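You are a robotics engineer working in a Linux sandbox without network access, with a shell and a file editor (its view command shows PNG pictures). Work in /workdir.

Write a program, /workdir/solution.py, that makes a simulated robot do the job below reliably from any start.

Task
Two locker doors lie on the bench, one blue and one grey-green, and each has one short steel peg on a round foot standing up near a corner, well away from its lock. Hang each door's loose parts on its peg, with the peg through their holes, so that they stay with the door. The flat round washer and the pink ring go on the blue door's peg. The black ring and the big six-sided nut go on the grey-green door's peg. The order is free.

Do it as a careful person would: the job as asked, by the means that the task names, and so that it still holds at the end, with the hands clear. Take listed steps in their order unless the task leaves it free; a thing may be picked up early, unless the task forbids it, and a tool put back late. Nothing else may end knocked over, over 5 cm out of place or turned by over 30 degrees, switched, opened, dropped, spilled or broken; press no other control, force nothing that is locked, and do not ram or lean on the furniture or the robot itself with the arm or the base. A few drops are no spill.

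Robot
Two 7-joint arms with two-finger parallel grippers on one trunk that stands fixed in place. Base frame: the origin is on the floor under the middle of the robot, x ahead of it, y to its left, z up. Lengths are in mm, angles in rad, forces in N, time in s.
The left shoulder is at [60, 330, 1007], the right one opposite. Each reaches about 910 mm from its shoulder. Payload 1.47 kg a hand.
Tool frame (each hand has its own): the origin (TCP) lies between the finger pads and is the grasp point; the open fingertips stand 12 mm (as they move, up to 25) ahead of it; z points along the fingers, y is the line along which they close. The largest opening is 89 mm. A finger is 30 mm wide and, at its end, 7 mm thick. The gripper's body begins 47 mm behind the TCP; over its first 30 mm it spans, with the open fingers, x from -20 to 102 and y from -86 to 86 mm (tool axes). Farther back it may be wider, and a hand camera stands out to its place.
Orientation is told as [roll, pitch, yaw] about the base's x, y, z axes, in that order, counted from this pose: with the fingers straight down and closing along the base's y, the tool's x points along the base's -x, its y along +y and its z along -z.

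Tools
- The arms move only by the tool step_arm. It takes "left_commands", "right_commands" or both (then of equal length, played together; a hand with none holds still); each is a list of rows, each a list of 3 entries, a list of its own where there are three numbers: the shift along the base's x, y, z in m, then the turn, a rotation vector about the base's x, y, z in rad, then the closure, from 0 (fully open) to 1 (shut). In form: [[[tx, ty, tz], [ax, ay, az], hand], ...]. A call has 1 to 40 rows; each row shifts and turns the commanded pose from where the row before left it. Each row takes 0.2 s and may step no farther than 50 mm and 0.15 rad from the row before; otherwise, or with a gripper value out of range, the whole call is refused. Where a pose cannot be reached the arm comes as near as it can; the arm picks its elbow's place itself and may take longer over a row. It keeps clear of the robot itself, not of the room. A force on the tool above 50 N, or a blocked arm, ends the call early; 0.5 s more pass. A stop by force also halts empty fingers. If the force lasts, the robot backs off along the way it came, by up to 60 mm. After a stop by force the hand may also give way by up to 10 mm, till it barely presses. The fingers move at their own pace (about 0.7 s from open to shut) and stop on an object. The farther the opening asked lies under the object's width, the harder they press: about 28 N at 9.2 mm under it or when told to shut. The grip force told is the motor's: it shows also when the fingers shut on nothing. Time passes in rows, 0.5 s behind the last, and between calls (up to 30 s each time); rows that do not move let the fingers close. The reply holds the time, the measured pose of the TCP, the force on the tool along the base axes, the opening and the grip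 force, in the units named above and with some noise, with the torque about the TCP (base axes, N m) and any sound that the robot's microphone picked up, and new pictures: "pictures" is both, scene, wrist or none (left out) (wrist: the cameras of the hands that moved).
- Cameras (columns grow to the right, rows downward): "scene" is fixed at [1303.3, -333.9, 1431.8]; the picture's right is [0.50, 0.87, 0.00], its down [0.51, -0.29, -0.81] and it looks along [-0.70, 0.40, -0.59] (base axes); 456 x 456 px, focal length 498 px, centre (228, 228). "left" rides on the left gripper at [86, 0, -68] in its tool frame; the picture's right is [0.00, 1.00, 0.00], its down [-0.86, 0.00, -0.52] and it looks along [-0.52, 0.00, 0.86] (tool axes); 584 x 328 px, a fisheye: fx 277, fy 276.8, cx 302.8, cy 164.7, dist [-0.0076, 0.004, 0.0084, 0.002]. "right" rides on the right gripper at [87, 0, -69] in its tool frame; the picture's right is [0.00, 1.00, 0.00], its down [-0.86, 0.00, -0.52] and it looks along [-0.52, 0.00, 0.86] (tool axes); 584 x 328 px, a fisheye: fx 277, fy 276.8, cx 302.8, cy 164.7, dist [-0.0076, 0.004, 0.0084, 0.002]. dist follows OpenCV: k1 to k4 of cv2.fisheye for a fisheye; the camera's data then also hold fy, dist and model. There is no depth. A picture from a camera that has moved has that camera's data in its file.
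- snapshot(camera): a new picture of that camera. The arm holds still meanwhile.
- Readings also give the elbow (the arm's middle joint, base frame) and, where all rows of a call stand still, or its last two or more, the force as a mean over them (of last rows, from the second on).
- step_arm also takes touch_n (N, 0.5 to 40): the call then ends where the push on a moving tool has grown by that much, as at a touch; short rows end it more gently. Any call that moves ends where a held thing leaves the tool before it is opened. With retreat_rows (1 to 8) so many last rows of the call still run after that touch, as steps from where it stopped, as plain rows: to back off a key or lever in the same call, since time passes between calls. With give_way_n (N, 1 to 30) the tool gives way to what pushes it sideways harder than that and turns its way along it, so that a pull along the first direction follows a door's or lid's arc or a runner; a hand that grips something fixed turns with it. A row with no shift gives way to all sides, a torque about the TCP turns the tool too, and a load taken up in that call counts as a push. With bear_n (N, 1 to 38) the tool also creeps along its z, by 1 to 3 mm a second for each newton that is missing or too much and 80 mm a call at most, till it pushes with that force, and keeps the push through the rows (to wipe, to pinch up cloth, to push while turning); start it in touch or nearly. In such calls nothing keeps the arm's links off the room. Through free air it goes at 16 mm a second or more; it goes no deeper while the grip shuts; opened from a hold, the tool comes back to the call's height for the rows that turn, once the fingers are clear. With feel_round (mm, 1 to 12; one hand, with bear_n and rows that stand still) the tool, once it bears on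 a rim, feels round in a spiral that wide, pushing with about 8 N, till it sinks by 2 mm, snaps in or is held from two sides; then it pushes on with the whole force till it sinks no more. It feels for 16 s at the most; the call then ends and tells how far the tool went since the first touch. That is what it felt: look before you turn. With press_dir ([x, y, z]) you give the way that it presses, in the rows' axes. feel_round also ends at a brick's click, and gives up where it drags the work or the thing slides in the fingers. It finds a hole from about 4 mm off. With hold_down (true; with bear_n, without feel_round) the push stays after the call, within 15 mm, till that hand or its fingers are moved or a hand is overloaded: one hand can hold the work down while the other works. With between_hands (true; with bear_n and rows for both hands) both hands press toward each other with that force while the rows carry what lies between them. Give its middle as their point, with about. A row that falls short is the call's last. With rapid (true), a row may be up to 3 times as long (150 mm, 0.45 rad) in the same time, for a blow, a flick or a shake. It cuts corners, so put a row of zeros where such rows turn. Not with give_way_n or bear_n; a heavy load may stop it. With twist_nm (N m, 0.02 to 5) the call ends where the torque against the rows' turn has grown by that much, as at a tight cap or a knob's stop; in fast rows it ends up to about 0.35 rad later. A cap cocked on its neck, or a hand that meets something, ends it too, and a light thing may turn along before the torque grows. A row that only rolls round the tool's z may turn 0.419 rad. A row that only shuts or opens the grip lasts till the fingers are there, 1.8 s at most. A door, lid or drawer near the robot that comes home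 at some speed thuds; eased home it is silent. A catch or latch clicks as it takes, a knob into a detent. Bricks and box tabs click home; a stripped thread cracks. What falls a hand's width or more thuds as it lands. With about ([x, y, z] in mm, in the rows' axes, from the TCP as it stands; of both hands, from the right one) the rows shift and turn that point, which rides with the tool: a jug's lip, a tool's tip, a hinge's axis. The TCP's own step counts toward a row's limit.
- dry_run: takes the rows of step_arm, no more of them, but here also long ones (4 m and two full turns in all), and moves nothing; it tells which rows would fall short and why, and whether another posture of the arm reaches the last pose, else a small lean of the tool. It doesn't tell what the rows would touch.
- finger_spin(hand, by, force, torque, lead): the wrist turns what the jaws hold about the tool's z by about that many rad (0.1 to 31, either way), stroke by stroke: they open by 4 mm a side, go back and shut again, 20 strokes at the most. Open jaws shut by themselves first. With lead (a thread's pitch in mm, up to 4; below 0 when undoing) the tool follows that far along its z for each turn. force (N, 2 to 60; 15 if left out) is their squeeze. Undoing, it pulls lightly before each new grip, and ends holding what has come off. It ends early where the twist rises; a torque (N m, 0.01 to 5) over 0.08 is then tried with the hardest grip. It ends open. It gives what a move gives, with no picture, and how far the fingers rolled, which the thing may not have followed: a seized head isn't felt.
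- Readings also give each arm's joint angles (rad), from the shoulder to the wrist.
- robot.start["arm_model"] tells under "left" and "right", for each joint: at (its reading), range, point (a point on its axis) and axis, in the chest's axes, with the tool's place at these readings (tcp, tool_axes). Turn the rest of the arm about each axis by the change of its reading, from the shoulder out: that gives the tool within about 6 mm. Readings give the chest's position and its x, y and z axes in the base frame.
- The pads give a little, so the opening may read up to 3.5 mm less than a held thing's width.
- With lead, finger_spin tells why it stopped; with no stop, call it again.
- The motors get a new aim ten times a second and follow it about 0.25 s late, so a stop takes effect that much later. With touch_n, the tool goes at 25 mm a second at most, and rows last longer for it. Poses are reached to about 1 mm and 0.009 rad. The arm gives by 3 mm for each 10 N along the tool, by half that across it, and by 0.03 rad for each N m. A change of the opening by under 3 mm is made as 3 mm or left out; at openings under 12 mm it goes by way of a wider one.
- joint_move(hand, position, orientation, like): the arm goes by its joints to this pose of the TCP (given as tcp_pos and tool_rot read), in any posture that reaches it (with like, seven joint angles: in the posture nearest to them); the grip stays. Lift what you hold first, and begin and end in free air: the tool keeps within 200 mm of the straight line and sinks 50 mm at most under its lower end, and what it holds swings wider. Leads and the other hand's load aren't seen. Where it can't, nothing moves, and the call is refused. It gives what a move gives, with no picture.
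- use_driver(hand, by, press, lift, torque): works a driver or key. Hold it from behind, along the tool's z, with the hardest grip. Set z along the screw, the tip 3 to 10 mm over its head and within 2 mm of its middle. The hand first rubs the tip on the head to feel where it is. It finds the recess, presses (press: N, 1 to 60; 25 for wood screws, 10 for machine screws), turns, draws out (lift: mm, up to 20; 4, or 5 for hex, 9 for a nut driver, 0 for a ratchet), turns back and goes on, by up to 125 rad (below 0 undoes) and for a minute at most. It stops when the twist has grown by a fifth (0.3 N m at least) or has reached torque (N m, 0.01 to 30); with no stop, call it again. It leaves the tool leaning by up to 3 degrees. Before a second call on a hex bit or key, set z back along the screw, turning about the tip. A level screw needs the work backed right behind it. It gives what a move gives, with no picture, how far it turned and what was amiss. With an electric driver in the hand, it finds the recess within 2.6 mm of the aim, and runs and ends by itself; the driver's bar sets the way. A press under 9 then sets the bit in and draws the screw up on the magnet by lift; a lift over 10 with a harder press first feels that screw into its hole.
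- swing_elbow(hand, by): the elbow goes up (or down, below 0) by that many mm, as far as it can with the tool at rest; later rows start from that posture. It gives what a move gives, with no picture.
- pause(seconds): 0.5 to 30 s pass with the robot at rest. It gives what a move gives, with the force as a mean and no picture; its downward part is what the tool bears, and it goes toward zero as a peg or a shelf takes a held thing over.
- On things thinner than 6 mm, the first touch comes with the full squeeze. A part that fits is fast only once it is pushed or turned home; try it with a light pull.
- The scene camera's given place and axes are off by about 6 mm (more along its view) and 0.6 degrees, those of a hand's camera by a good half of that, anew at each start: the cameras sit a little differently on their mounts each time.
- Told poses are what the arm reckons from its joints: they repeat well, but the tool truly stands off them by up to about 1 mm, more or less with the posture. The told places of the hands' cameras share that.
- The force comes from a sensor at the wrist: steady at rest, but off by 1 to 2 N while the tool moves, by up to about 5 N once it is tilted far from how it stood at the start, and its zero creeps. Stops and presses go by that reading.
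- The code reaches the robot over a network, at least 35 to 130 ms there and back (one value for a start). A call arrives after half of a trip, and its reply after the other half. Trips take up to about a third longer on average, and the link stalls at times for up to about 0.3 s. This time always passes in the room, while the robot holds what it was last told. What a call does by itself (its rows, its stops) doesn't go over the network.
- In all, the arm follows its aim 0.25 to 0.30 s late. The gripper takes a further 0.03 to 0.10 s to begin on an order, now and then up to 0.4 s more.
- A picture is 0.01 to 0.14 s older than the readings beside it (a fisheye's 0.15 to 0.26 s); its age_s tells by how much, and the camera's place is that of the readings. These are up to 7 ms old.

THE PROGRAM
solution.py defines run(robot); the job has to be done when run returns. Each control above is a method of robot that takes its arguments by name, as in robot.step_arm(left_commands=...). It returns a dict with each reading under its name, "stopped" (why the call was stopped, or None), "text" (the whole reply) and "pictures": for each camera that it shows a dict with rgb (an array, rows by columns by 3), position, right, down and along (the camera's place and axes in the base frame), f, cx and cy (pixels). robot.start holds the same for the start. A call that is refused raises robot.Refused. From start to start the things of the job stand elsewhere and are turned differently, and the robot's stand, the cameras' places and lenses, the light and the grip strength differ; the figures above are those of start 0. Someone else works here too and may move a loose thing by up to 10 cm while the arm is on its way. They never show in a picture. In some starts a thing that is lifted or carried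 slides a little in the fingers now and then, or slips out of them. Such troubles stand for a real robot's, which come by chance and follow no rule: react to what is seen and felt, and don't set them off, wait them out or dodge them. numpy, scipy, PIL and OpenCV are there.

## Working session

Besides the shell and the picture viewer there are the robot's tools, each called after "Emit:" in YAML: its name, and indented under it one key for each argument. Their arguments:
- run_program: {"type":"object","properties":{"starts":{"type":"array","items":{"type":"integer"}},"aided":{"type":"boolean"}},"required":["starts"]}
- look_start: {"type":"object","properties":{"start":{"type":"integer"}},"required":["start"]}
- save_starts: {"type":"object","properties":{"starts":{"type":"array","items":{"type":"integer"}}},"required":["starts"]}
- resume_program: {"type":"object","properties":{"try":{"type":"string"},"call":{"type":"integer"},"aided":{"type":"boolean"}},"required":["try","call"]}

Start 0 reads:
time_s: 0.0
left_tcp_pos: [444.3, 675.9, 1021.8]
left_tool_rot: [0.002, -0.002, 0.0]
left_ft_force: [0.0, 0.0, 0.0]
left_ft_torque: [0.0, 0.0, 0.0]
left_finger_gap: 88.8
left_grasp_force: 0.0
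left_joint angles: [-0.26, 0.147, -0.511, 1.728, 0.075, 1.285, 2.354]
left_elbow: [139.0, 377.2, 1289.9]
right_tcp_pos: [429.9, -170.8, 1050.6]
right_tool_rot: [0.0, -0.002, -0.001]
right_ft_force: [0.0, 0.0, 0.0]
right_ft_torque: [0.0, 0.0, 0.0]
right_finger_gap: 88.8
right_grasp_force: 0.0
right_joint angles: [1.477, -0.449, -0.874, 2.058, -0.346, 1.393, -2.424]
right_elbow: [91.0, -429.9, 1286.2]
chest position: [-0.0, 0.0, 1006.9]
chest axes: [[1.0, -0.0004, 0.0], [0.0004, 1.0, 0.0], [0.0, 0.0, 1.0]]
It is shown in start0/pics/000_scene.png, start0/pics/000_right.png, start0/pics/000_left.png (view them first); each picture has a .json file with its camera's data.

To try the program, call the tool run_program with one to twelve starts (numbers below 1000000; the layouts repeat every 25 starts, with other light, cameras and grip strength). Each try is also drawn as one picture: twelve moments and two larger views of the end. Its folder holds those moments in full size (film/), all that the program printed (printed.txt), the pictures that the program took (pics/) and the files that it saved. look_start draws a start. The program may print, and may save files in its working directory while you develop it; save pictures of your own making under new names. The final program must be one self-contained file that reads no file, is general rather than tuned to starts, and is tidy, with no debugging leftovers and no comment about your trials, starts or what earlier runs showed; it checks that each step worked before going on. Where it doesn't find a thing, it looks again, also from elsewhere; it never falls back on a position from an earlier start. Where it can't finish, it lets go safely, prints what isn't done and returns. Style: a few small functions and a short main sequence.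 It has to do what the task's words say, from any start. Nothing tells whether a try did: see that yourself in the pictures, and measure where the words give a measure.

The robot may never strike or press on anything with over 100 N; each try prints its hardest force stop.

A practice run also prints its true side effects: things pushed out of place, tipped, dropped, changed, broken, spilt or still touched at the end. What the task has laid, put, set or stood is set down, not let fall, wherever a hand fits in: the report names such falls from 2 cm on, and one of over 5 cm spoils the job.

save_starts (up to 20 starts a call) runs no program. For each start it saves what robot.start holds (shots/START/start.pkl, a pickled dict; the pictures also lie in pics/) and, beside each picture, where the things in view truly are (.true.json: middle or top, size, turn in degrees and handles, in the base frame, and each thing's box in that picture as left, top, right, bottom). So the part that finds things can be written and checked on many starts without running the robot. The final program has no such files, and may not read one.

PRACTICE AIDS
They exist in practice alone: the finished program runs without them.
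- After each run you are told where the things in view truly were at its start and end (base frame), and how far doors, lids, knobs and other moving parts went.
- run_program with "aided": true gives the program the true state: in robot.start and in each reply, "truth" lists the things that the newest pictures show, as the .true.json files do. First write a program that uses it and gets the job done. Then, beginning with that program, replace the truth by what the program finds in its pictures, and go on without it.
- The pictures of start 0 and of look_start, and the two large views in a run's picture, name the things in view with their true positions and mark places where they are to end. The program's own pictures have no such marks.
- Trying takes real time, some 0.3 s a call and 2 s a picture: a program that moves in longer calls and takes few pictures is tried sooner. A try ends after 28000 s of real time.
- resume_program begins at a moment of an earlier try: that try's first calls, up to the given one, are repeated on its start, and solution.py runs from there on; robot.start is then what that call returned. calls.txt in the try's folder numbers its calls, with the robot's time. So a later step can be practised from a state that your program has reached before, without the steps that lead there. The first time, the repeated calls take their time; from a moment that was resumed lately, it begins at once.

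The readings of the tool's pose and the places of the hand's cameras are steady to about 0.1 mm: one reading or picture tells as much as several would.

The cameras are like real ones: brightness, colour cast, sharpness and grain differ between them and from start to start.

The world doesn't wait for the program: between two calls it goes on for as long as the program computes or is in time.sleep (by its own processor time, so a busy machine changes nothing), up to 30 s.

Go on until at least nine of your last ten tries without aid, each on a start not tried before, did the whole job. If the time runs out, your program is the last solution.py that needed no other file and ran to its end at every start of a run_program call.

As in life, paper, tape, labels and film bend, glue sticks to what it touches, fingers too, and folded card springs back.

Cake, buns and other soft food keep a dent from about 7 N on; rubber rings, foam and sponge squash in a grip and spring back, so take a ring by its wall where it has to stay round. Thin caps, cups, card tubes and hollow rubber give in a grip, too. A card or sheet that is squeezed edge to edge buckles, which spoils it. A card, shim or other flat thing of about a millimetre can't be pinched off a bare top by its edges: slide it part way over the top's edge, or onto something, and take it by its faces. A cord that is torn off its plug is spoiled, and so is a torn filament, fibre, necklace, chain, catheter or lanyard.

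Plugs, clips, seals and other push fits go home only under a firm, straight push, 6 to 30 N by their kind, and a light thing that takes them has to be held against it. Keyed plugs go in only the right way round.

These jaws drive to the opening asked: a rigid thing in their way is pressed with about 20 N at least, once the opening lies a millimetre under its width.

```bash
cd /workdir; ls -laR . | head -50; cat start0/pics/*.json; nproc; python3 -c "import cv2, scipy, numpy; print(cv2.__version__, scipy.__version__, numpy.__version__)"
```

```text
.:
total 16
drwxr-xr-x  4 agent agent 4096 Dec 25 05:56 .
drwxr-xr-x 22 root  root  4096 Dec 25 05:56 ..
drwxr-xr-x  2 agent agent 4096 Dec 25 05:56 pics
drwxr-xr-x  3 agent agent 4096 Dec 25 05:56 start0

./pics:
total 8
drwxr-xr-x 2 agent agent 4096 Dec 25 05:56 .
drwxr-xr-x 4 agent agent 4096 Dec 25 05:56 ..

./start0:
total 12
drwxr-xr-x 3 agent agent 4096 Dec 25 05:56 .
drwxr-xr-x 4 agent agent 4096 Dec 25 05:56 ..
drwxr-xr-x 2 agent agent 4096 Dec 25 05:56 pics

./start0/pics:
total 872
drwxr-xr-x 2 agent agent   4096 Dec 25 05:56 .
drwxr-xr-x 3 agent agent   4096 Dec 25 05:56 ..
-rw-r--r-- 1 agent agent    267 Jan  1  1970 000_left.json
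-rw-r--r-- 1 agent agent 279489 Jan  1  1970 000_left.png
-rw-r--r-- 1 agent agent    265 Jan  1  1970 000_right.json
-rw-r--r-- 1 agent agent 283065 Jan  1  1970 000_right.png
-rw-r--r-- 1 agent agent    195 Jan  1  1970 000_scene.json
-rw-r--r-- 1 agent agent 299905 Jan  1  1970 000_scene.png
{"position": [357.4, 674.2, 1088.3], "right": [-0.001, 1.0, 0.0036], "down": [0.8549, -0.0011, 0.5187], "along": [0.5187, 0.0036, -0.8549], "f": 277.0, "cx": 302.8, "cy": 164.7, "fy": 276.8, "dist": [-0.0076, 0.004, 0.0084, 0.002], "model": "fisheye", "age_s": 0.153}{"position": [342.1, -171.1, 1120.6], "right": [0.0005, 1.0, 0.0012], "down": [0.855, -0.001, 0.5187], "along": [0.5187, 0.0007, -0.855], "f": 277.0, "cx": 302.8, "cy": 164.7, "fy": 276.8, "dist": [-0.0076, 0.004, 0.0084, 0.002], "model": "fisheye", "age_s": 0.173}{"position": [1303.3, -333.9, 1431.8], "right": [0.497, 0.8677, 0.0], "down": [0.5086, -0.2913, -0.8102], "along": [-0.7031, 0.4027, -0.5861], "f": 498.0, "cx": 228.0, "cy": 228.0, "age_s": 0.02}2
4.12.0 1.16.1 2.3.5
```

View /workdir/start0/pics/000_scene.png

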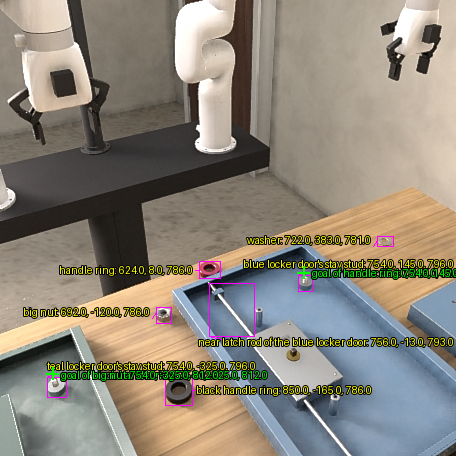

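View /workdir/start0/pics/000_right.png

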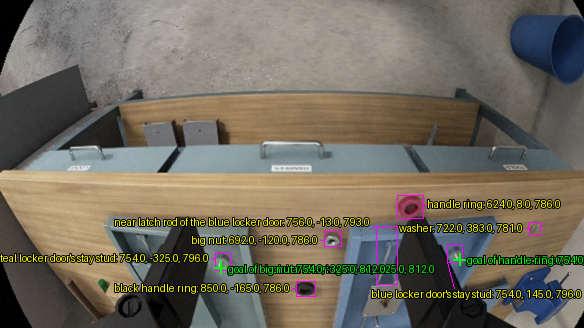

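View /workdir/start0/pics/000_left.png

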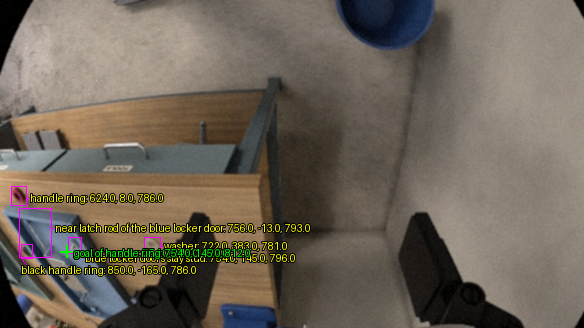

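Emit:
save_starts:
  starts: [0,1,2,3,4,5,6,7,8,9,10,11,12,13,14,15,16,17,18,19]

```text
shots/0: start.pkl, pics/000_scene.true.json, pics/000_right.true.json, pics/000_left.true.json
shots/1: start.pkl, pics/000_scene.true.json, pics/000_right.true.json, pics/000_left.true.json
shots/2: start.pkl, pics/000_scene.true.json, pics/000_right.true.json, pics/000_left.true.json
shots/3: start.pkl, pics/000_scene.true.json, pics/000_right.true.json, pics/000_left.true.json
shots/4: start.pkl, pics/000_scene.true.json, pics/000_right.true.json, pics/000_left.true.json
shots/5: start.pkl, pics/000_scene.true.json, pics/000_right.true.json, pics/000_left.true.json
shots/6: start.pkl, pics/000_scene.true.json, pics/000_right.true.json, pics/000_left.true.json
shots/7: start.pkl, pics/000_scene.true.json, pics/000_right.true.json, pics/000_left.true.json
shots/8: start.pkl, pics/000_scene.true.json, pics/000_right.true.json, pics/000_left.true.json
shots/9: start.pkl, pics/000_scene.true.json, pics/000_right.true.json, pics/000_left.true.json
shots/10: start.pkl, pics/000_scene.true.json, pics/000_right.true.json, pics/000_left.true.json
shots/11: start.pkl, pics/000_scene.true.json, pics/000_right.true.json, pics/000_left.true.json
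shots/12: start.pkl, pics/000_scene.true.json, pics/000_right.true.json, pics/000_left.true.json
shots/13: start.pkl, pics/000_scene.true.json, pics/000_right.true.json, pics/000_left.true.json
shots/14: start.pkl, pics/000_scene.true.json, pics/000_right.true.json, pics/000_left.true.json
shots/15: start.pkl, pics/000_scene.true.json, pics/000_right.true.json, pics/000_left.true.json
shots/16: start.pkl, pics/000_scene.true.json, pics/000_right.true.json, pics/000_left.true.json
shots/17: start.pkl, pics/000_scene.true.json, pics/000_right.true.json, pics/000_left.true.json
shots/18: start.pkl, pics/000_scene.true.json, pics/000_right.true.json, pics/000_left.true.json
shots/19: start.pkl, pics/000_scene.true.json, pics/000_right.true.json, pics/000_left.true.json
```

```bash
cd /workdir; ls shots/0 shots/0/pics; cat shots/0/pics/000_scene.true.json; echo; cat shots/0/pics/000_right.true.json; echo; python3 -c "
import pickle
d=pickle.load(open('shots/0/start.pkl','rb'))
for k,v in d.items():
    if k=='pictures':
        for c,p in v.items(): print(c,{a:(b if a!='rgb' else b.shape) for a,b in p.items()})
    else: print(k,v)
"
```

```text
shots/0:
pics
start.pkl

shots/0/pics:
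000_left.json
000_left.png
000_left.true.json
000_right.json
000_right.png
000_right.true.json
000_scene.json
000_scene.png
000_scene.true.json
{"time_s": 0.0, "things": [{"name": "washer", "centre": [722.0, 383.0, 781.0], "size": [33.0, 33.0, 3.0], "yaw": 85.0, "tilt": 0, "foot_top_z": [780.0, 783.0], "box": [377, 236, 393, 246]}, {"name": "blue locker door's stay stud", "centre": [754.0, 145.0, 796.0], "size": [26.0, 25.0, 26.0], "yaw": -90.0, "tilt": 0, "foot_top_z": [783.0, 809.0], "box": [298, 275, 312, 291]}, {"name": "handle ring", "centre": [624.0, 8.0, 786.0], "size": [41.0, 36.0, 12.0], "yaw": -152.0, "tilt": 0, "foot_top_z": [780.0, 792.0], "box": [199, 261, 220, 278]}, {"name": "black handle ring", "centre": [850.0, -165.0, 786.0], "size": [41.0, 36.0, 12.0], "yaw": -94.0, "tilt": 0, "foot_top_z": [780.0, 792.0], "box": [165, 377, 192, 405]}, {"name": "teal locker door's stay stud", "centre": [754.0, -325.0, 796.0], "size": [26.0, 25.0, 26.0], "yaw": -90.0, "tilt": 0, "foot_top_z": [783.0, 809.0], "box": [47, 377, 66, 397]}, {"name": "big nut", "centre": [692.0, -120.0, 786.0], "size": [28.0, 24.0, 13.0], "yaw": -154.0, "tilt": 0, "foot_top_z": [780.0, 793.0], "box": [156, 307, 171, 323]}, {"name": "near latch rod of the blue locker door", "centre": [756.0, -13.0, 793.0], "moves": "slides", "axis": [-1.0, 0.0, 0.0], "now": 0.0, "shut_open": [0.0, 16.0], "box": [209, 283, 254, 336]}]}
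{"time_s": 0.0, "things": [{"name": "washer", "centre": [722.0, 383.0, 781.0], "size": [33.0, 33.0, 3.0], "yaw": 85.0, "tilt": 0, "foot_top_z": [780.0, 783.0], "box": [529, 222, 540, 234]}, {"name": "blue locker door's stay stud", "centre": [754.0, 145.0, 796.0], "size": [26.0, 25.0, 26.0], "yaw": -90.0, "tilt": 0, "foot_top_z": [783.0, 809.0], "box": [447, 245, 462, 262]}, {"name": "handle ring", "centre": [624.0, 8.0, 786.0], "size": [41.0, 36.0, 12.0], "yaw": -152.0, "tilt": 0, "foot_top_z": [780.0, 792.0], "box": [397, 195, 423, 218]}, {"name": "black handle ring", "centre": [850.0, -165.0, 786.0], "size": [41.0, 36.0, 12.0], "yaw": -94.0, "tilt": 0, "foot_top_z": [780.0, 792.0], "box": [296, 281, 315, 296]}, {"name": "teal locker door's stay stud", "centre": [754.0, -325.0, 796.0], "size": [26.0, 25.0, 26.0], "yaw": -90.0, "tilt": 0, "foot_top_z": [783.0, 809.0], "box": [215, 252, 230, 270]}, {"name": "big nut", "centre": [692.0, -120.0, 786.0], "size": [28.0, 24.0, 13.0], "yaw": -154.0, "tilt": 0, "foot_top_z": [780.0, 793.0], "box": [324, 231, 341, 246]}, {"name": "near latch rod of the blue locker door", "centre": [756.0, -13.0, 793.0], "moves": "slides", "axis": [-1.0, 0.0, 0.0], "now": 0.0, "shut_open": [0.0, 16.0], "box": [376, 226, 397, 284]}]}
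stopped None
text time_s: 0.0
left_tcp_pos: [444.3, 675.9, 1021.8]
left_tool_rot: [0.002, -0.002, 0.0]
left_ft_force: [0.0, 0.0, 0.0]
left_ft_torque: [0.0, 0.0, 0.0]
left_finger_gap: 88.8
left_grasp_force: 0.0
left_joint angles: [-0.26, 0.147, -0.511, 1.728, 0.075, 1.285, 2.354]
left_elbow: [139.0, 377.2, 1289.9]
right_tcp_pos: [429.9, -170.8, 1050.6]
right_tool_rot: [0.0, -0.002, -0.001]
right_ft_force: [0.0, 0.0, 0.0]
right_ft_torque: [0.0, 0.0, 0.0]
right_finger_gap: 88.8
right_grasp_force: 0.0
right_joint angles: [1.477, -0.449, -0.874, 2.058, -0.346, 1.393, -2.424]
right_elbow: [91.0, -429.9, 1286.2]
chest position: [-0.0, 0.0, 1006.9]
chest axes: [[1.0, -0.0004, 0.0], [0.0004, 1.0, 0.0], [0.0, 0.0, 1.0]]
time_s 0.0
left_tcp_pos [444.3, 675.9, 1021.8]
left_tool_rot [0.002, -0.002, 0.0]
left_ft_force [0.0, 0.0, 0.0]
left_ft_torque [0.0, 0.0, 0.0]
left_finger_gap 88.8
left_grasp_force 0.0
left_joint angles [-0.26, 0.147, -0.511, 1.728, 0.075, 1.285, 2.354]
left_elbow [139.0, 377.2, 1289.9]
right_tcp_pos [429.9, -170.8, 1050.6]
right_tool_rot [0.0, -0.002, -0.001]
right_ft_force [0.0, 0.0, 0.0]
right_ft_torque [0.0, 0.0, 0.0]
right_finger_gap 88.8
right_grasp_force 0.0
right_joint angles [1.477, -0.449, -0.874, 2.058, -0.346, 1.393, -2.424]
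right_elbow [91.0, -429.9, 1286.2]
chest position [-0.0, 0.0, 1006.9]
chest axes [[1.0, -0.0004, 0.0], [0.0004, 1.0, 0.0], [0.0, 0.0, 1.0]]
scene {'position': array([1303.3, -333.9, 1431.8]), 'right': array([0.497 , 0.8677, 0.    ]), 'down': array([ 0.5086, -0.2913, -0.8102]), 'along': array([-0.7031,  0.4027, -0.5861]), 'f': 498.0, 'cx': 228.0, 'cy': 228.0, 'age_s': 0.02, 'rgb': (456, 456, 3)}
right {'position': array([ 342.1, -171.1, 1120.6]), 'right': array([5.0e-04, 1.0e+00, 1.2e-03]), 'down': array([ 0.855 , -0.001 ,  0.5187]), 'along': array([ 5.187e-01,  7.000e-04, -8.550e-01]), 'f': 277.0, 'cx': 302.8, 'cy': 164.7, 'fy': 276.8, 'dist': array([-0.0076,  0.004 ,  0.0084,  0.002 ]), 'model': 'fisheye', 'age_s': 0.173, 'rgb': (328, 584, 3)}
left {'position': array([ 357.4,  674.2, 1088.3]), 'right': array([-0.001 ,  1.    ,  0.0036]), 'down': array([ 0.8549, -0.0011,  0.5187]), 'along': array([ 0.5187,  0.0036, -0.8549]), 'f': 277.0, 'cx': 302.8, 'cy': 164.7, 'fy': 276.8, 'dist': array([-0.0076,  0.004 ,  0.0084,  0.002 ]), 'model': 'fisheye', 'age_s': 0.153, 'rgb': (328, 584, 3)}
arm_model {'left': {'at': [-0.25936, 0.14696, -0.51173, 1.72718, 0.07435, 1.28456, 2.35445], 'range': [[-3.05433, 3.05433], [-2.02458, 2.05949], [-3.05433, 3.05433], [-0.05236, 3.15905], [-3.05433, 3.05433], [-1.65806, 3.10669], [-3.05433, 3.05433]], 'point': [[60.0, 330.0, 0.0], [60.0, 330.0, 0.0], [101.5, 341.0, 289.8], [138.6, 377.5, 283.1], [390.0, 621.7, 261.4], [390.0, 621.7, 261.4], [443.8, 675.7, 164.6]], 'axis': [[0.0, 0.0, -1.0], [-0.2564, 0.9666, 0.0], [-0.1415, -0.0375, -0.9892], [-0.6918, 0.7186, 0.0717], [-0.6775, -0.6801, 0.2801], [-0.7084, 0.7058, 0.0004], [-0.0013, -0.0019, 1.0]], 'slides': [False, False, False, False, False, False, False], 'tcp': [444.0, 676.0, 14.8], 'tool_axes':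 [[-1.0, -0.0001, -0.0013], [-0.0001, 1.0, 0.0019], [0.0013, 0.0019, -1.0]]}, 'right': {'at': [1.47602, -0.44872, -0.87511, 2.05757, -0.34645, 1.39347, -2.42426], 'range': [[-3.05433, 3.05433], [-2.02458, 2.05949], [-3.05433, 3.05433], [-0.05236, 3.15905], [-3.05433, 3.05433], [-1.65806, 3.10669], [-3.05433, 3.05433]], 'point': [[60.0, -330.0, 0.0], [60.0, -330.0, 0.0], [48.0, -456.5, 264.0], [91.0, -430.2, 278.6], [372.3, -220.3, 290.2], [372.3, -220.3, 290.2], [429.8, -170.5, 193.3]], 'axis': [[0.0, 0.0, 1.0], [-0.9955, 0.0946, 0.0], [-0.041, -0.4318, 0.901], [-0.5726, 0.7492, 0.333], [0.7429, 0.6459, -0.1757], [-0.6563, 0.7545, -0.0013], [0.0014, -0.0005, -1.0]], 'slides': [False, False, False, False, False, False, False], 'tcp': [430.0, -170.6, 43.5], 'tool_axes': [[-1.0, 0.0014, -0.0014], [0.0014, 1.0, -0.0005], [0.0014, -0.0005, -1.0]]}}
```

```bash
cd /workdir; python3 -c "
import pickle, numpy as np
from PIL import Image
ims=[pickle.load(open(f'shots/{i}/start.pkl','rb'))['pictures']['scene']['rgb'] for i in range(20)]
for k in range(0,20,12):
    s=ims[k:k+12]
    while len(s)%4: s.append(s[0]*0)
    Image.fromarray(np.vstack([np.hstack(s[i:i+4]) for i in range(0,len(s),4)])).save(f'/tmp/sc{k}.png')
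"
```

```text
(no output)
```

View /tmp/sc0.png

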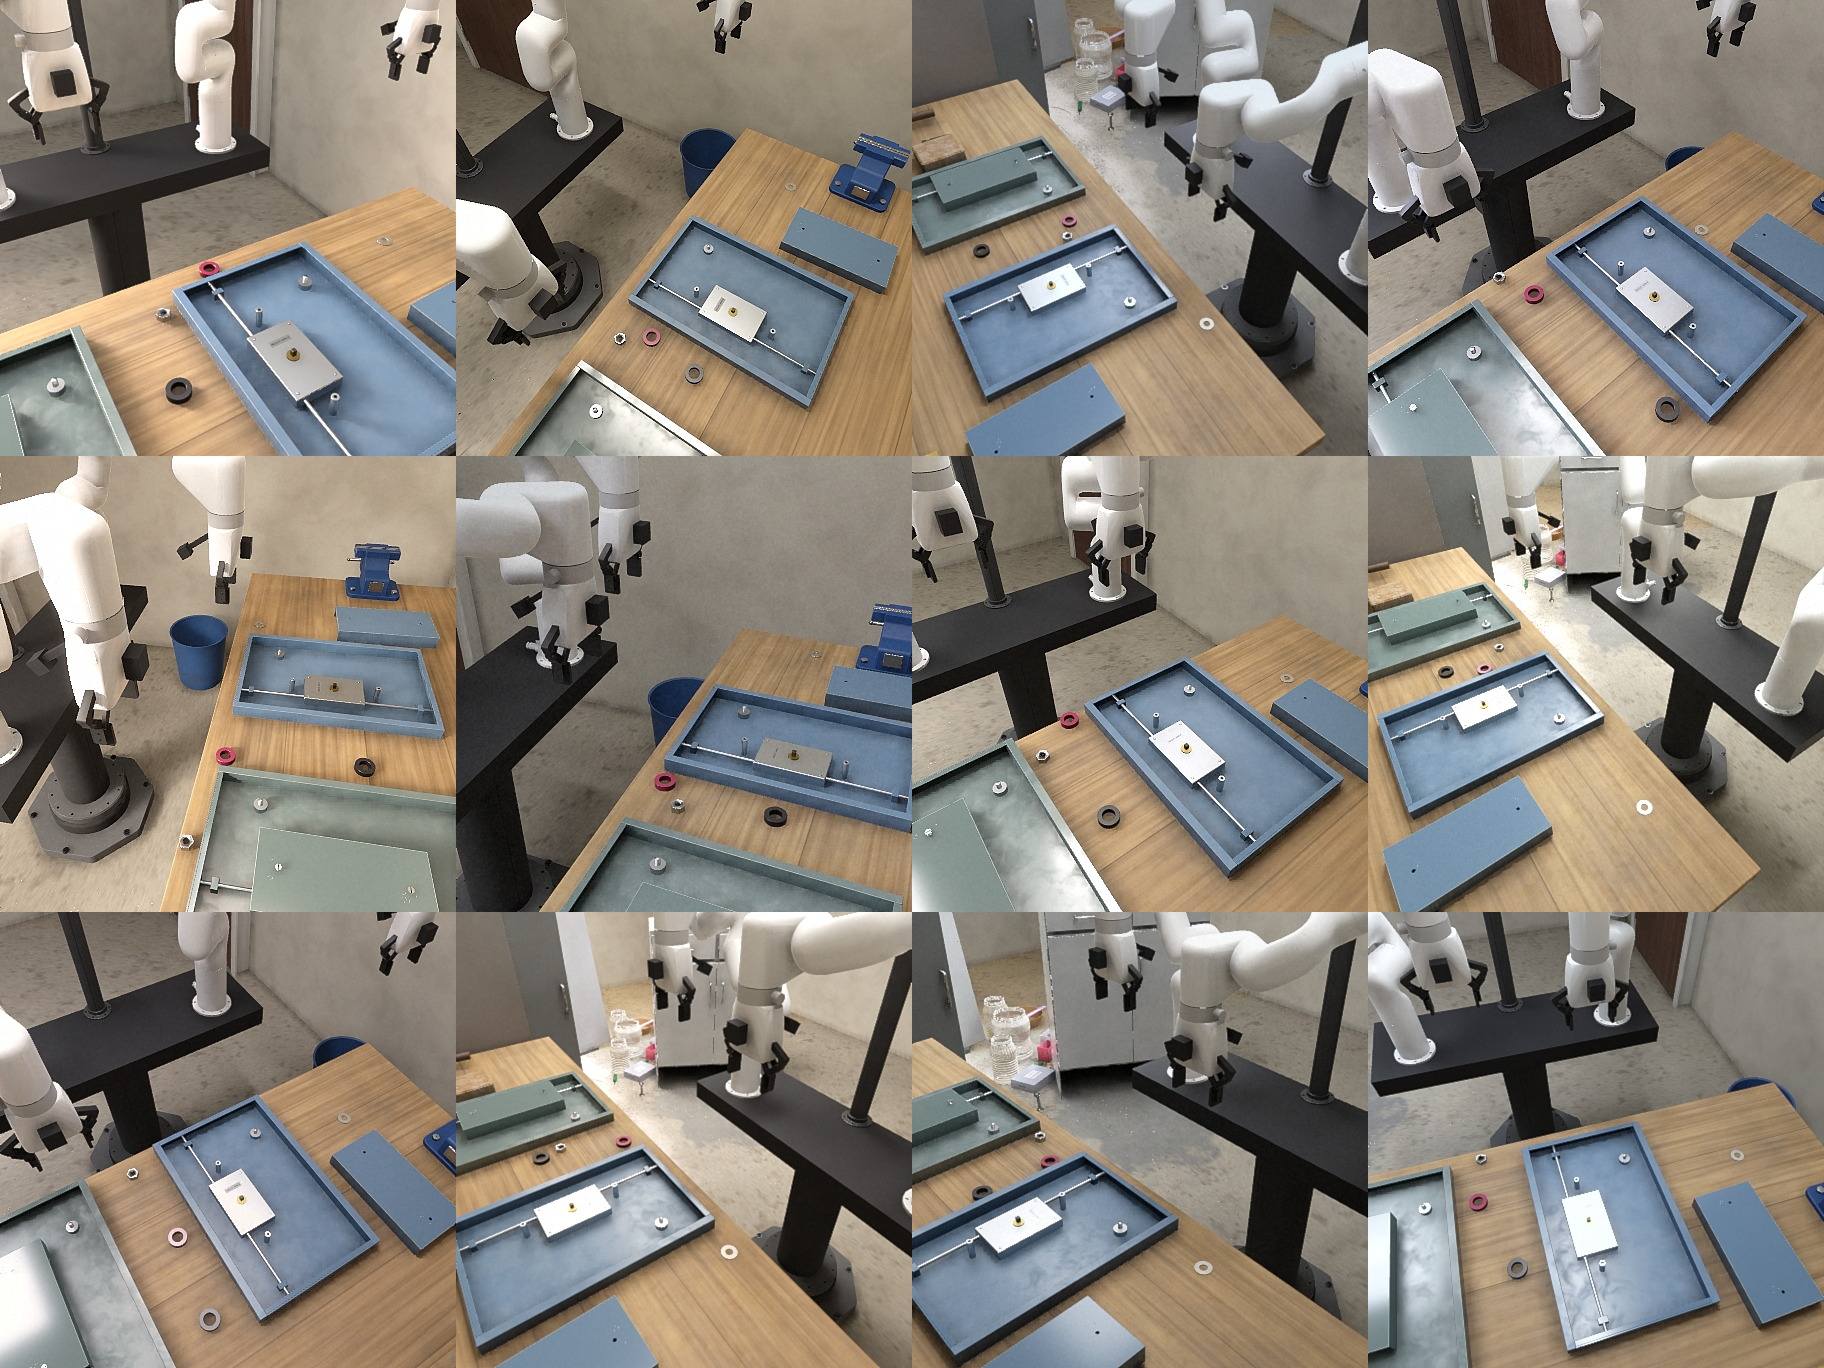

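```bash
cd /workdir; python3 -c "
import json,pickle
for i in range(20):
    T={}
    for c in ['scene','right','left']:
        for t in json.load(open(f'shots/{i}/pics/000_{c}.true.json'))['things']:
            T.setdefault(t['name'],t).setdefault('cams',[]).append(c[0])
    d=pickle.load(open(f'shots/{i}/start.pkl','rb'))
    print(i,d['left_tcp_pos'],d['right_tcp_pos'],d['chest position'],d['pictures']['scene']['position'])
    for n in sorted(T):
        t=T[n]; print('   ',n,t['centre'],t.get('size'),t.get('yaw'),t.get('foot_top_z'),''.join(t['cams']))
"
```

```text
0 [444.3, 675.9, 1021.8] [429.9, -170.8, 1050.6] [-0.0, 0.0, 1006.9] [1303.3 -333.9 1431.8]
    big nut [692.0, -120.0, 786.0] [28.0, 24.0, 13.0] -154.0 [780.0, 793.0] srl
    black handle ring [850.0, -165.0, 786.0] [41.0, 36.0, 12.0] -94.0 [780.0, 792.0] srl
    blue locker door's stay stud [754.0, 145.0, 796.0] [26.0, 25.0, 26.0] -90.0 [783.0, 809.0] srl
    handle ring [624.0, 8.0, 786.0] [41.0, 36.0, 12.0] -152.0 [780.0, 792.0] srl
    near latch rod of the blue locker door [756.0, -13.0, 793.0] None None None srl
    teal locker door's stay stud [754.0, -325.0, 796.0] [26.0, 25.0, 26.0] -90.0 [783.0, 809.0] srl
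    washer [722.0, 383.0, 781.0] [33.0, 33.0, 3.0] 85.0 [780.0, 783.0] srl
1 [465.7, 649.0, 1030.8] [593.2, -301.7, 1009.6] [-0.1, -0.0, 1007.0] [ 962.4 -413.9 1694.7]
    big nut [668.0, -209.0, 786.0] [28.0, 24.0, 13.0] 70.0 [780.0, 793.0] srl
    black handle ring [853.0, -186.0, 786.0] [41.0, 36.0, 12.0] 6.0 [780.0, 792.0] srl
    blue locker door's stay stud [720.0, 110.0, 796.0] [26.0, 25.0, 26.0] -90.0 [783.0, 809.0] srl
    handle ring [727.0, -167.0, 786.0] [41.0, 36.0, 12.0] 129.0 [780.0, 792.0] srl
    latch spindle of the blue locker door [860.0, -20.0, 809.0] None None None srl
    lock cover [860.0, -490.0, 804.0] [135.0, 272.0, 36.0] -90.0 [786.0, 822.0] srl
    middle bench drawer [740.0, -190.0, 650.0] None None None srl
    near latch rod of the blue locker door [722.0, -48.0, 793.0] None None None srl
    near latch rod of the teal locker door [722.0, -518.0, 793.0] None None None srl
    teal locker door [860.0, -445.0, 795.0] [300.0, 460.0, 30.0] -90.0 [780.0, 810.0] srl
    teal locker door's stay stud [720.0, -360.0, 796.0] [26.0, 25.0, 26.0] -90.0 [783.0, 809.0] srl
    washer [817.0, 439.0, 781.0] [33.0, 33.0, 3.0] 64.0 [780.0, 783.0] srl
2 [444.3, 129.2, 995.6] [412.3, -210.0, 1031.1] [-0.1, 0.1, 1007.0] [1030.8  801.8 1793.3]
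    big nut [686.0, -129.0, 786.0] [28.0, 24.0, 13.0] -2.0 [780.0, 793.0] srl
    black handle ring [897.0, -198.0, 786.0] [41.0, 36.0, 12.0] 122.0 [780.0, 792.0] srl
    blue locker door [795.0, 60.0, 795.0] [300.0, 460.0, 30.0] -90.0 [780.0, 810.0] srl
    blue locker door's stay stud [655.0, 145.0, 796.0] [26.0, 25.0, 26.0] -90.0 [783.0, 809.0] srl
    handle ring [655.0, -182.0, 786.0] [41.0, 36.0, 12.0] 6.0 [780.0, 792.0] srl
    latch spindle of the blue locker door [795.0, 15.0, 809.0] None None None srl
    left bench drawer [641.0, 303.0, 650.0] None None None srl
    middle bench drawer [640.0, -190.0, 650.0] None None None srl
    near latch rod of the blue locker door [657.0, -13.0, 793.0] None None None srl
    near latch rod of the teal locker door [657.0, -483.0, 793.0] None None None srl
    slotted screw [695.0, -455.0, 822.0] [10.0, 10.0, 13.0] 90.0 [816.0, 829.0] srl
    teal locker door's stay stud [655.0, -325.0, 796.0] [26.0, 25.0, 26.0] -90.0 [783.0, 809.0] srl
    washer [532.0, 281.0, 781.0] [33.0, 33.0, 3.0] 55.0 [780.0, 783.0] srl
3 [409.5, 525.9, 1024.7] [488.9, -329.8, 989.8] [-0.1, -0.1, 1007.0] [1071.3 -507.4 1568.7]
    big nut [500.0, -285.0, 786.0] [28.0, 24.0, 13.0] -174.0 [780.0, 793.0] srl
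    black handle ring [929.0, -218.0, 786.0] [41.0, 36.0, 12.0] -167.0 [780.0, 792.0] srl
    blue locker door [760.0, -32.0, 795.0] [300.0, 460.0, 30.0] -90.0 [780.0, 810.0] srl
    blue locker door's stay stud [620.0, 53.0, 796.0] [26.0, 25.0, 26.0] -90.0 [783.0, 809.0] srl
    handle ring [583.0, -253.0, 786.0] [41.0, 36.0, 12.0] 119.0 [780.0, 792.0] srl
    latch spindle of the blue locker door [760.0, -77.0, 809.0] None None None srl
    lock cover [760.0, -547.0, 804.0] [135.0, 272.0, 36.0] -90.0 [786.0, 822.0] srl
    middle bench drawer [640.0, -240.0, 650.0] None None None srl
    near latch rod of the blue locker door [622.0, -105.0, 793.0] None None None srl
    near latch rod of the teal locker door [622.0, -575.0, 793.0] None None None srl
    slotted screw [660.0, -547.0, 822.0] [10.0, 10.0, 13.0] 90.0 [816.0, 829.0] srl
    teal locker door [760.0, -502.0, 795.0] [300.0, 460.0, 30.0] -90.0 [780.0, 810.0] srl
    teal locker door's stay stud [620.0, -417.0, 796.0] [26.0, 25.0, 26.0] -90.0 [783.0, 809.0] srl
    washer [691.0, 162.0, 781.0] [33.0, 33.0, 3.0] -142.0 [780.0, 783.0] srl
4 [534.2, 11.4, 1004.3] [450.2, -450.3, 1037.6] [-0.1, 0.0, 1006.9] [ 681.7 -857.2 1476.7]
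    big nut [551.0, -500.0, 786.0] [28.0, 24.0, 13.0] -176.0 [780.0, 793.0] srl
    black handle ring [869.0, -281.0, 786.0] [41.0, 36.0, 12.0] -61.0 [780.0, 792.0] srl
    blue locker door [810.0, -22.0, 795.0] [300.0, 460.0, 30.0] -90.0 [780.0, 810.0] srl
    blue locker door's stay stud [670.0, 63.0, 796.0] [26.0, 25.0, 26.0] -90.0 [783.0, 809.0] srl
    handle ring [586.0, -300.0, 786.0] [41.0, 36.0, 12.0] -41.0 [780.0, 792.0] srl
    latch spindle of the blue locker door [810.0, -67.0, 809.0] None None None srl
    lock cover [810.0, -537.0, 804.0] [135.0, 272.0, 36.0] -90.0 [786.0, 822.0] srl
    near latch rod of the blue locker door [672.0, -95.0, 793.0] None None None srl
    near latch rod of the teal locker door [672.0, -565.0, 793.0] None None None srl
    slotted screw [710.0, -537.0, 822.0] [10.0, 10.0, 13.0] 90.0 [816.0, 829.0] srl
    teal locker door [810.0, -492.0, 795.0] [300.0, 460.0, 30.0] -90.0 [780.0, 810.0] srl
    teal locker door's stay stud [670.0, -407.0, 796.0] [26.0, 25.0, 26.0] -90.0 [783.0, 809.0] srl
    washer [602.0, 218.0, 781.0] [33.0, 33.0, 3.0] 139.0 [780.0, 783.0] srl
5 [368.9, 129.4, 1088.2] [432.2, -165.8, 1062.9] [-0.1, -0.1, 1006.8] [ 918.1 -924.2 1559.8]
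    big nut [596.0, -142.0, 786.0] [28.0, 24.0, 13.0] -3.0 [780.0, 793.0] srl
    black handle ring [766.0, -102.0, 786.0] [41.0, 36.0, 12.0] 127.0 [780.0, 792.0] srl
    blue locker door's stay stud [620.0, 184.0, 796.0] [26.0, 25.0, 26.0] -90.0 [783.0, 809.0] srl
    handle ring [548.0, -88.0, 786.0] [41.0, 36.0, 12.0] 84.0 [780.0, 792.0] srl
    near latch rod of the blue locker door [622.0, 26.0, 793.0] None None None srl
    near latch rod of the teal locker door [622.0, -444.0, 793.0] None None None srl
    teal locker door's stay stud [620.0, -286.0, 796.0] [26.0, 25.0, 26.0] -90.0 [783.0, 809.0] srl
    washer [710.0, 529.0, 781.0] [33.0, 33.0, 3.0] 172.0 [780.0, 783.0] srl
6 [439.2, 144.8, 1024.9] [350.3, -175.2, 1096.6] [0.0, 0.0, 1006.8] [1161.5 -322.5 1456.6]
    big nut [614.0, -175.0, 786.0] [28.0, 24.0, 13.0] -62.0 [780.0, 793.0] srl
    black handle ring [806.0, -138.0, 786.0] [41.0, 36.0, 12.0] 20.0 [780.0, 792.0] srl
    blue locker door [779.0, 110.0, 795.0] [300.0, 460.0, 30.0] -90.0 [780.0, 810.0] srl
    blue locker door's stay stud [639.0, 195.0, 796.0] [26.0, 25.0, 26.0] -90.0 [783.0, 809.0] srl
    handle ring [555.0, -82.0, 786.0] [41.0, 36.0, 12.0] -101.0 [780.0, 792.0] srl
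    latch spindle of the blue locker door [779.0, 65.0, 809.0] None None None srl
    near latch rod of the blue locker door [641.0, 37.0, 793.0] None None None srl
    teal locker door's stay stud [639.0, -275.0, 796.0] [26.0, 25.0, 26.0] -90.0 [783.0, 809.0] srl
    washer [739.0, 430.0, 781.0] [33.0, 33.0, 3.0] -18.0 [780.0, 783.0] srl
7 [374.7, 115.5, 1080.3] [469.2, -322.3, 998.7] [-0.0, -0.0, 1007.1] [ 889.7  674.7 1515.2]
    big nut [631.0, -243.0, 786.0] [28.0, 24.0, 13.0] -151.0 [780.0, 793.0] srl
    black handle ring [797.0, -225.0, 786.0] [41.0, 36.0, 12.0] -64.0 [780.0, 792.0] srl
    blue locker door's stay stud [620.0, 101.0, 796.0] [26.0, 25.0, 26.0] -90.0 [783.0, 809.0] srl
    handle ring [703.0, -176.0, 786.0] [41.0, 36.0, 12.0] 114.0 [780.0, 792.0] srl
    lock cover [760.0, -499.0, 804.0] [135.0, 272.0, 36.0] -90.0 [786.0, 822.0] srl
    middle bench drawer [640.0, -190.0, 650.0] None None None srl
    near latch rod of the blue locker door [622.0, -57.0, 793.0] None None None srl
    near latch rod of the teal locker door [622.0, -527.0, 793.0] None None None srl
    teal locker door [760.0, -454.0, 795.0] [300.0, 460.0, 30.0] -90.0 [780.0, 810.0] srl
    teal locker door's stay stud [620.0, -369.0, 796.0] [26.0, 25.0, 26.0] -90.0 [783.0, 809.0] srl
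    washer [589.0, 397.0, 781.0] [33.0, 33.0, 3.0] 175.0 [780.0, 783.0] srl
8 [461.7, 654.3, 1009.0] [553.3, -267.5, 997.7] [-0.1, 0.0, 1007.1] [1079.8 -240.1 1676.8]
    big nut [537.0, -160.0, 786.0] [28.0, 24.0, 13.0] 75.0 [780.0, 793.0] srl
    black handle ring [906.0, -168.0, 786.0] [41.0, 36.0, 12.0] -151.0 [780.0, 792.0] srl
    blue locker door [731.0, 60.0, 795.0] [300.0, 460.0, 30.0] -90.0 [780.0, 810.0] srl
    blue locker door's stay stud [591.0, 145.0, 796.0] [26.0, 25.0, 26.0] -90.0 [783.0, 809.0] srl
    far latch rod of the teal locker door [869.0, -483.0, 793.0] None None None srl
    handle ring [728.0, -143.0, 786.0] [41.0, 36.0, 12.0] -111.0 [780.0, 792.0] srl
    latch spindle of the blue locker door [731.0, 15.0, 809.0] None None None srl
    lock cover [731.0, -455.0, 804.0] [135.0, 272.0, 36.0] -90.0 [786.0, 822.0] srl
    middle bench drawer [640.0, -190.0, 650.0] None None None srl
    near latch rod of the blue locker door [593.0, -13.0, 793.0] None None None srl
    near latch rod of the teal locker door [593.0, -483.0, 793.0] None None None srl
    slotted screw [631.0, -455.0, 822.0] [10.0, 10.0, 13.0] 90.0 [816.0, 829.0] srl
    teal locker door [731.0, -410.0, 795.0] [300.0, 460.0, 30.0] -90.0 [780.0, 810.0] srl
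    teal locker door's stay stud [591.0, -325.0, 796.0] [26.0, 25.0, 26.0] -90.0 [783.0, 809.0] srl
    washer [664.0, 369.0, 781.0] [33.0, 33.0, 3.0] 79.0 [780.0, 783.0] srl
9 [390.3, 32.4, 1052.7] [375.8, -270.3, 1092.9] [0.1, 0.1, 1006.9] [ 885.2  541.1 1428.5]
    big nut [703.0, -306.0, 786.0] [28.0, 24.0, 13.0] 80.0 [780.0, 793.0] srl
    black handle ring [758.0, -296.0, 786.0] [41.0, 36.0, 12.0] 75.0 [780.0, 792.0] srl
    blue locker door's stay stud [620.0, 56.0, 796.0] [26.0, 25.0, 26.0] -90.0 [783.0, 809.0] srl
    handle ring [556.0, -241.0, 786.0] [41.0, 36.0, 12.0] 89.0 [780.0, 792.0] srl
    near latch rod of the blue locker door [622.0, -102.0, 793.0] None None None srl
    teal locker door's stay stud [620.0, -414.0, 796.0] [26.0, 25.0, 26.0] -90.0 [783.0, 809.0] srl
    washer [544.0, 185.0, 781.0] [33.0, 33.0, 3.0] -83.0 [780.0, 783.0] srl
10 [456.5, 76.2, 1004.3] [399.4, -234.2, 1081.8] [-0.1, -0.1, 1007.1] [1213.6  784.6 1576.1]
    big nut [604.0, -275.0, 786.0] [28.0, 24.0, 13.0] -126.0 [780.0, 793.0] srl
    black handle ring [808.0, -179.0, 786.0] [41.0, 36.0, 12.0] -75.0 [780.0, 792.0] srl
    blue locker door [810.0, 12.0, 795.0] [300.0, 460.0, 30.0] -90.0 [780.0, 810.0] srl
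    blue locker door's stay stud [670.0, 97.0, 796.0] [26.0, 25.0, 26.0] -90.0 [783.0, 809.0] srl
    handle ring [643.0, -177.0, 786.0] [41.0, 36.0, 12.0] -20.0 [780.0, 792.0] srl
    latch spindle of the blue locker door [810.0, -33.0, 809.0] None None None srl
    near latch rod of the blue locker door [672.0, -61.0, 793.0] None None None srl
    teal locker door's stay stud [670.0, -373.0, 796.0] [26.0, 25.0, 26.0] -90.0 [783.0, 809.0] srl
    washer [618.0, 264.0, 781.0] [33.0, 33.0, 3.0] -118.0 [780.0, 783.0] srl
11 [439.1, 147.3, 1035.5] [366.2, -138.3, 1084.9] [0.1, -0.1, 1007.0] [1173.2  -58.  1606. ]
    big nut [569.0, -172.0, 786.0] [28.0, 24.0, 13.0] -131.0 [780.0, 793.0] srl
    black handle ring [860.0, -134.0, 786.0] [41.0, 36.0, 12.0] 75.0 [780.0, 792.0] srl
    blue locker door's stay stud [670.0, 162.0, 796.0] [26.0, 25.0, 26.0] -90.0 [783.0, 809.0] srl
    handle ring [685.0, -193.0, 786.0] [41.0, 36.0, 12.0] -17.0 [780.0, 792.0] srl
    latch spindle of the blue locker door [810.0, 32.0, 809.0] None None None srl
    near latch rod of the blue locker door [672.0, 4.0, 793.0] None None None srl
    teal locker door's stay stud [670.0, -308.0, 796.0] [26.0, 25.0, 26.0] -90.0 [783.0, 809.0] srl
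    washer [734.0, 435.0, 781.0] [33.0, 33.0, 3.0] -100.0 [780.0, 783.0] srl
12 [474.3, 637.7, 1018.2] [594.6, -275.8, 998.2] [0.1, -0.1, 1006.9] [1089.4  149.1 1708.5]
    big nut [505.0, -148.0, 786.0] [28.0, 24.0, 13.0] -125.0 [780.0, 793.0] srl
    black handle ring [800.0, -166.0, 786.0] [41.0, 36.0, 12.0] -150.0 [780.0, 792.0] srl
    blue locker door [760.0, 55.0, 795.0] [300.0, 460.0, 30.0] -90.0 [780.0, 810.0] srl
    blue locker door's stay stud [620.0, 140.0, 796.0] [26.0, 25.0, 26.0] -90.0 [783.0, 809.0] srl
    far latch rod of the blue locker door [898.0, -18.0, 793.0] None None None srl
    far latch rod of the teal locker door [898.0, -488.0, 793.0] None None None srl
    handle ring [707.0, -203.0, 786.0] [41.0, 36.0, 12.0] -55.0 [780.0, 792.0] srl
    latch spindle of the blue locker door [760.0, 10.0, 809.0] None None None srl
    lock cover [760.0, -460.0, 804.0] [135.0, 272.0, 36.0] -90.0 [786.0, 822.0] srl
    middle bench drawer [640.0, -240.0, 650.0] None None None srl
    near latch rod of the blue locker door [622.0, -18.0, 793.0] None None None srl
    near latch rod of the teal locker door [622.0, -488.0, 793.0] None None None srl
    slotted screw [660.0, -460.0, 822.0] [10.0, 10.0, 13.0] 90.0 [816.0, 829.0] srl
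    teal locker door [760.0, -415.0, 795.0] [300.0, 460.0, 30.0] -90.0 [780.0, 810.0] srl
    teal locker door's stay stud [620.0, -330.0, 796.0] [26.0, 25.0, 26.0] -90.0 [783.0, 809.0] srl
    washer [670.0, 274.0, 781.0] [33.0, 33.0, 3.0] 128.0 [780.0, 783.0] srl
13 [376.2, 108.0, 1069.6] [450.0, -308.9, 993.7] [0.1, -0.1, 1007.1] [1097.7  475.9 1543.2]
    big nut [617.0, -170.0, 786.0] [28.0, 24.0, 13.0] -69.0 [780.0, 793.0] srl
    black handle ring [806.0, -265.0, 786.0] [41.0, 36.0, 12.0] 4.0 [780.0, 792.0] srl
    blue locker door's stay stud [620.0, 102.0, 796.0] [26.0, 25.0, 26.0] -90.0 [783.0, 809.0] srl
    handle ring [554.0, -170.0, 786.0] [41.0, 36.0, 12.0] 27.0 [780.0, 792.0] srl
    lock cover [760.0, -498.0, 804.0] [135.0, 272.0, 36.0] -90.0 [786.0, 822.0] srl
    middle bench drawer [640.0, -190.0, 650.0] None None None srl
    near latch rod of the blue locker door [622.0, -56.0, 793.0] None None None srl
    near latch rod of the teal locker door [622.0, -526.0, 793.0] None None None srl
    teal locker door [760.0, -453.0, 795.0] [300.0, 460.0, 30.0] -90.0 [780.0, 810.0] srl
    teal locker door's stay stud [620.0, -368.0, 796.0] [26.0, 25.0, 26.0] -90.0 [783.0, 809.0] srl
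    washer [638.0, 447.0, 781.0] [33.0, 33.0, 3.0] -7.0 [780.0, 783.0] srl
14 [379.3, 97.4, 1065.7] [583.9, -284.2, 997.5] [-0.0, -0.0, 1007.0] [1246.1 -199.1 1574.3]
    big nut [667.0, -246.0, 786.0] [28.0, 24.0, 13.0] 46.0 [780.0, 793.0] srl
    black handle ring [857.0, -237.0, 786.0] [41.0, 36.0, 12.0] 35.0 [780.0, 792.0] srl
    blue locker door [810.0, 41.0, 795.0] [300.0, 460.0, 30.0] -90.0 [780.0, 810.0] srl
    blue locker door's stay stud [670.0, 126.0, 796.0] [26.0, 25.0, 26.0] -90.0 [783.0, 809.0] srl
    handle ring [628.0, -158.0, 786.0] [41.0, 36.0, 12.0] 172.0 [780.0, 792.0] srl
    latch spindle of the blue locker door [810.0, -4.0, 809.0] None None None srl
    lock cover [810.0, -474.0, 804.0] [135.0, 272.0, 36.0] -90.0 [786.0, 822.0] srl
    middle bench drawer [690.0, -240.0, 650.0] None None None srl
    near latch rod of the blue locker door [672.0, -32.0, 793.0] None None None srl
    near latch rod of the teal locker door [672.0, -502.0, 793.0] None None None srl
    slotted screw [710.0, -474.0, 822.0] [10.0, 10.0, 13.0] 90.0 [816.0, 829.0] srl
    teal locker door [810.0, -429.0, 795.0] [300.0, 460.0, 30.0] -90.0 [780.0, 810.0] srl
    teal locker door's stay stud [670.0, -344.0, 796.0] [26.0, 25.0, 26.0] -90.0 [783.0, 809.0] srl
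    washer [677.0, 497.0, 781.0] [33.0, 33.0, 3.0] -70.0 [780.0, 783.0] srl
15 [366.5, 138.1, 1088.2] [500.8, -267.0, 996.4] [-0.0, -0.2, 1007.0] [1044.6 -282.2 1627.8]
    big nut [597.0, -230.0, 786.0] [28.0, 24.0, 13.0] 62.0 [780.0, 793.0] srl
    black handle ring [765.0, -173.0, 786.0] [41.0, 36.0, 12.0] -78.0 [780.0, 792.0] srl
    blue locker door [699.0, 60.0, 795.0] [300.0, 460.0, 30.0] -90.0 [780.0, 810.0] srl
    blue locker door's stay stud [559.0, 145.0, 796.0] [26.0, 25.0, 26.0] -90.0 [783.0, 809.0] srl
    handle ring [621.0, -137.0, 786.0] [41.0, 36.0, 12.0] 53.0 [780.0, 792.0] srl
    latch spindle of the blue locker door [699.0, 15.0, 809.0] None None None srl
    lock cover [699.0, -455.0, 804.0] [135.0, 272.0, 36.0] -90.0 [786.0, 822.0] srl
    middle bench drawer [640.0, -190.0, 650.0] None None None srl
    near latch rod of the blue locker door [561.0, -13.0, 793.0] None None None srl
    near latch rod of the teal locker door [561.0, -483.0, 793.0] None None None srl
    slotted screw [599.0, -455.0, 822.0] [10.0, 10.0, 13.0] 90.0 [816.0, 829.0] srl
    teal locker door [699.0, -410.0, 795.0] [300.0, 460.0, 30.0] -90.0 [780.0, 810.0] srl
    teal locker door's stay stud [559.0, -325.0, 796.0] [26.0, 25.0, 26.0] -90.0 [783.0, 809.0] srl
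    washer [578.0, 538.0, 781.0] [33.0, 33.0, 3.0] -172.0 [780.0, 783.0] srl
16 [453.9, 92.3, 993.5] [399.8, -233.3, 1038.5] [-0.0, 0.0, 1007.1] [1188.   540.1 1474.6]
    big nut [771.0, -226.0, 786.0] [28.0, 24.0, 13.0] 107.0 [780.0, 793.0] srl
    black handle ring [895.0, -244.0, 786.0] [41.0, 36.0, 12.0] -105.0 [780.0, 792.0] srl
    blue locker door [748.0, 10.0, 795.0] [300.0, 460.0, 30.0] -90.0 [780.0, 810.0] srl
    blue locker door's stay stud [608.0, 95.0, 796.0] [26.0, 25.0, 26.0] -90.0 [783.0, 809.0] srl
    handle ring [615.0, -187.0, 786.0] [41.0, 36.0, 12.0] -34.0 [780.0, 792.0] srl
    latch spindle of the blue locker door [748.0, -35.0, 809.0] None None None srl
    left bench drawer [690.0, 253.0, 650.0] None None None srl
    near latch rod of the blue locker door [610.0, -63.0, 793.0] None None None srl
    near latch rod of the teal locker door [610.0, -533.0, 793.0] None None None srl
    slotted screw [648.0, -505.0, 822.0] [10.0, 10.0, 13.0] 90.0 [816.0, 829.0] srl
    teal locker door's stay stud [608.0, -375.0, 796.0] [26.0, 25.0, 26.0] -90.0 [783.0, 809.0] srl
    washer [635.0, 392.0, 781.0] [33.0, 33.0, 3.0] 53.0 [780.0, 783.0] srl
17 [440.2, 142.6, 1056.0] [422.3, -188.9, 1021.4] [0.1, -0.0, 1006.8] [ 883.9 -659.5 1893.8]
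    big nut [525.0, -129.0, 786.0] [28.0, 24.0, 13.0] -82.0 [780.0, 793.0] srl
    black handle ring [831.0, -156.0, 786.0] [41.0, 36.0, 12.0] -28.0 [780.0, 792.0] srl
    blue locker door [760.0, 59.0, 795.0] [300.0, 460.0, 30.0] -90.0 [780.0, 810.0] srl
    blue locker door's stay stud [620.0, 144.0, 796.0] [26.0, 25.0, 26.0] -90.0 [783.0, 809.0] srl
    handle ring [703.0, -206.0, 786.0] [41.0, 36.0, 12.0] 33.0 [780.0, 792.0] srl
    latch spindle of the blue locker door [760.0, 14.0, 809.0] None None None srl
    middle bench drawer [640.0, -140.0, 650.0] None None None srl
    near latch rod of the blue locker door [622.0, -14.0, 793.0] None None None srl
    near latch rod of the teal locker door [622.0, -484.0, 793.0] None None None srl
    teal locker door's stay stud [620.0, -326.0, 796.0] [26.0, 25.0, 26.0] -90.0 [783.0, 809.0] srl
    washer [619.0, 511.0, 781.0] [33.0, 33.0, 3.0] 55.0 [780.0, 783.0] srl
18 [485.8, 622.0, 1040.4] [426.3, -264.3, 1008.6] [-0.1, -0.1, 1007.1] [1204.6 -439.7 1493.5]
    big nut [648.0, -203.0, 786.0] [28.0, 24.0, 13.0] 168.0 [780.0, 793.0] srl
    black handle ring [858.0, -163.0, 786.0] [41.0, 36.0, 12.0] -11.0 [780.0, 792.0] srl
    blue locker door's stay stud [720.0, 105.0, 796.0] [26.0, 25.0, 26.0] -90.0 [783.0, 809.0] srl
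    handle ring [792.0, -252.0, 786.0] [41.0, 36.0, 12.0] -116.0 [780.0, 792.0] srl
    near latch rod of the blue locker door [722.0, -53.0, 793.0] None None None srl
    near latch rod of the teal locker door [722.0, -523.0, 793.0] None None None srl
    slotted screw [760.0, -495.0, 822.0] [10.0, 10.0, 13.0] 90.0 [816.0, 829.0] srl
    teal locker door's stay stud [720.0, -365.0, 796.0] [26.0, 25.0, 26.0] -90.0 [783.0, 809.0] srl
    washer [652.0, 226.0, 781.0] [33.0, 33.0, 3.0] -32.0 [780.0, 783.0] srl
19 [460.7, 655.8, 1016.3] [424.1, -185.0, 1057.2] [-0.1, -0.0, 1007.2] [1308.5  186.3 1681.8]
    big nut [639.0, -161.0, 786.0] [28.0, 24.0, 13.0] 101.0 [780.0, 793.0] srl
    black handle ring [913.0, -171.0, 786.0] [41.0, 36.0, 12.0] -59.0 [780.0, 792.0] srl
    blue locker door's stay stud [665.0, 145.0, 796.0] [26.0, 25.0, 26.0] -90.0 [783.0, 809.0] srl
    handle ring [758.0, -170.0, 786.0] [41.0, 36.0, 12.0] 56.0 [780.0, 792.0] srl
    near latch rod of the blue locker door [667.0, -13.0, 793.0] None None None srl
    teal locker door's stay stud [665.0, -325.0, 796.0] [26.0, 25.0, 26.0] -90.0 [783.0, 809.0] srl
    washer [646.0, 394.0, 781.0] [33.0, 33.0, 3.0] 101.0 [780.0, 783.0] srl
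```

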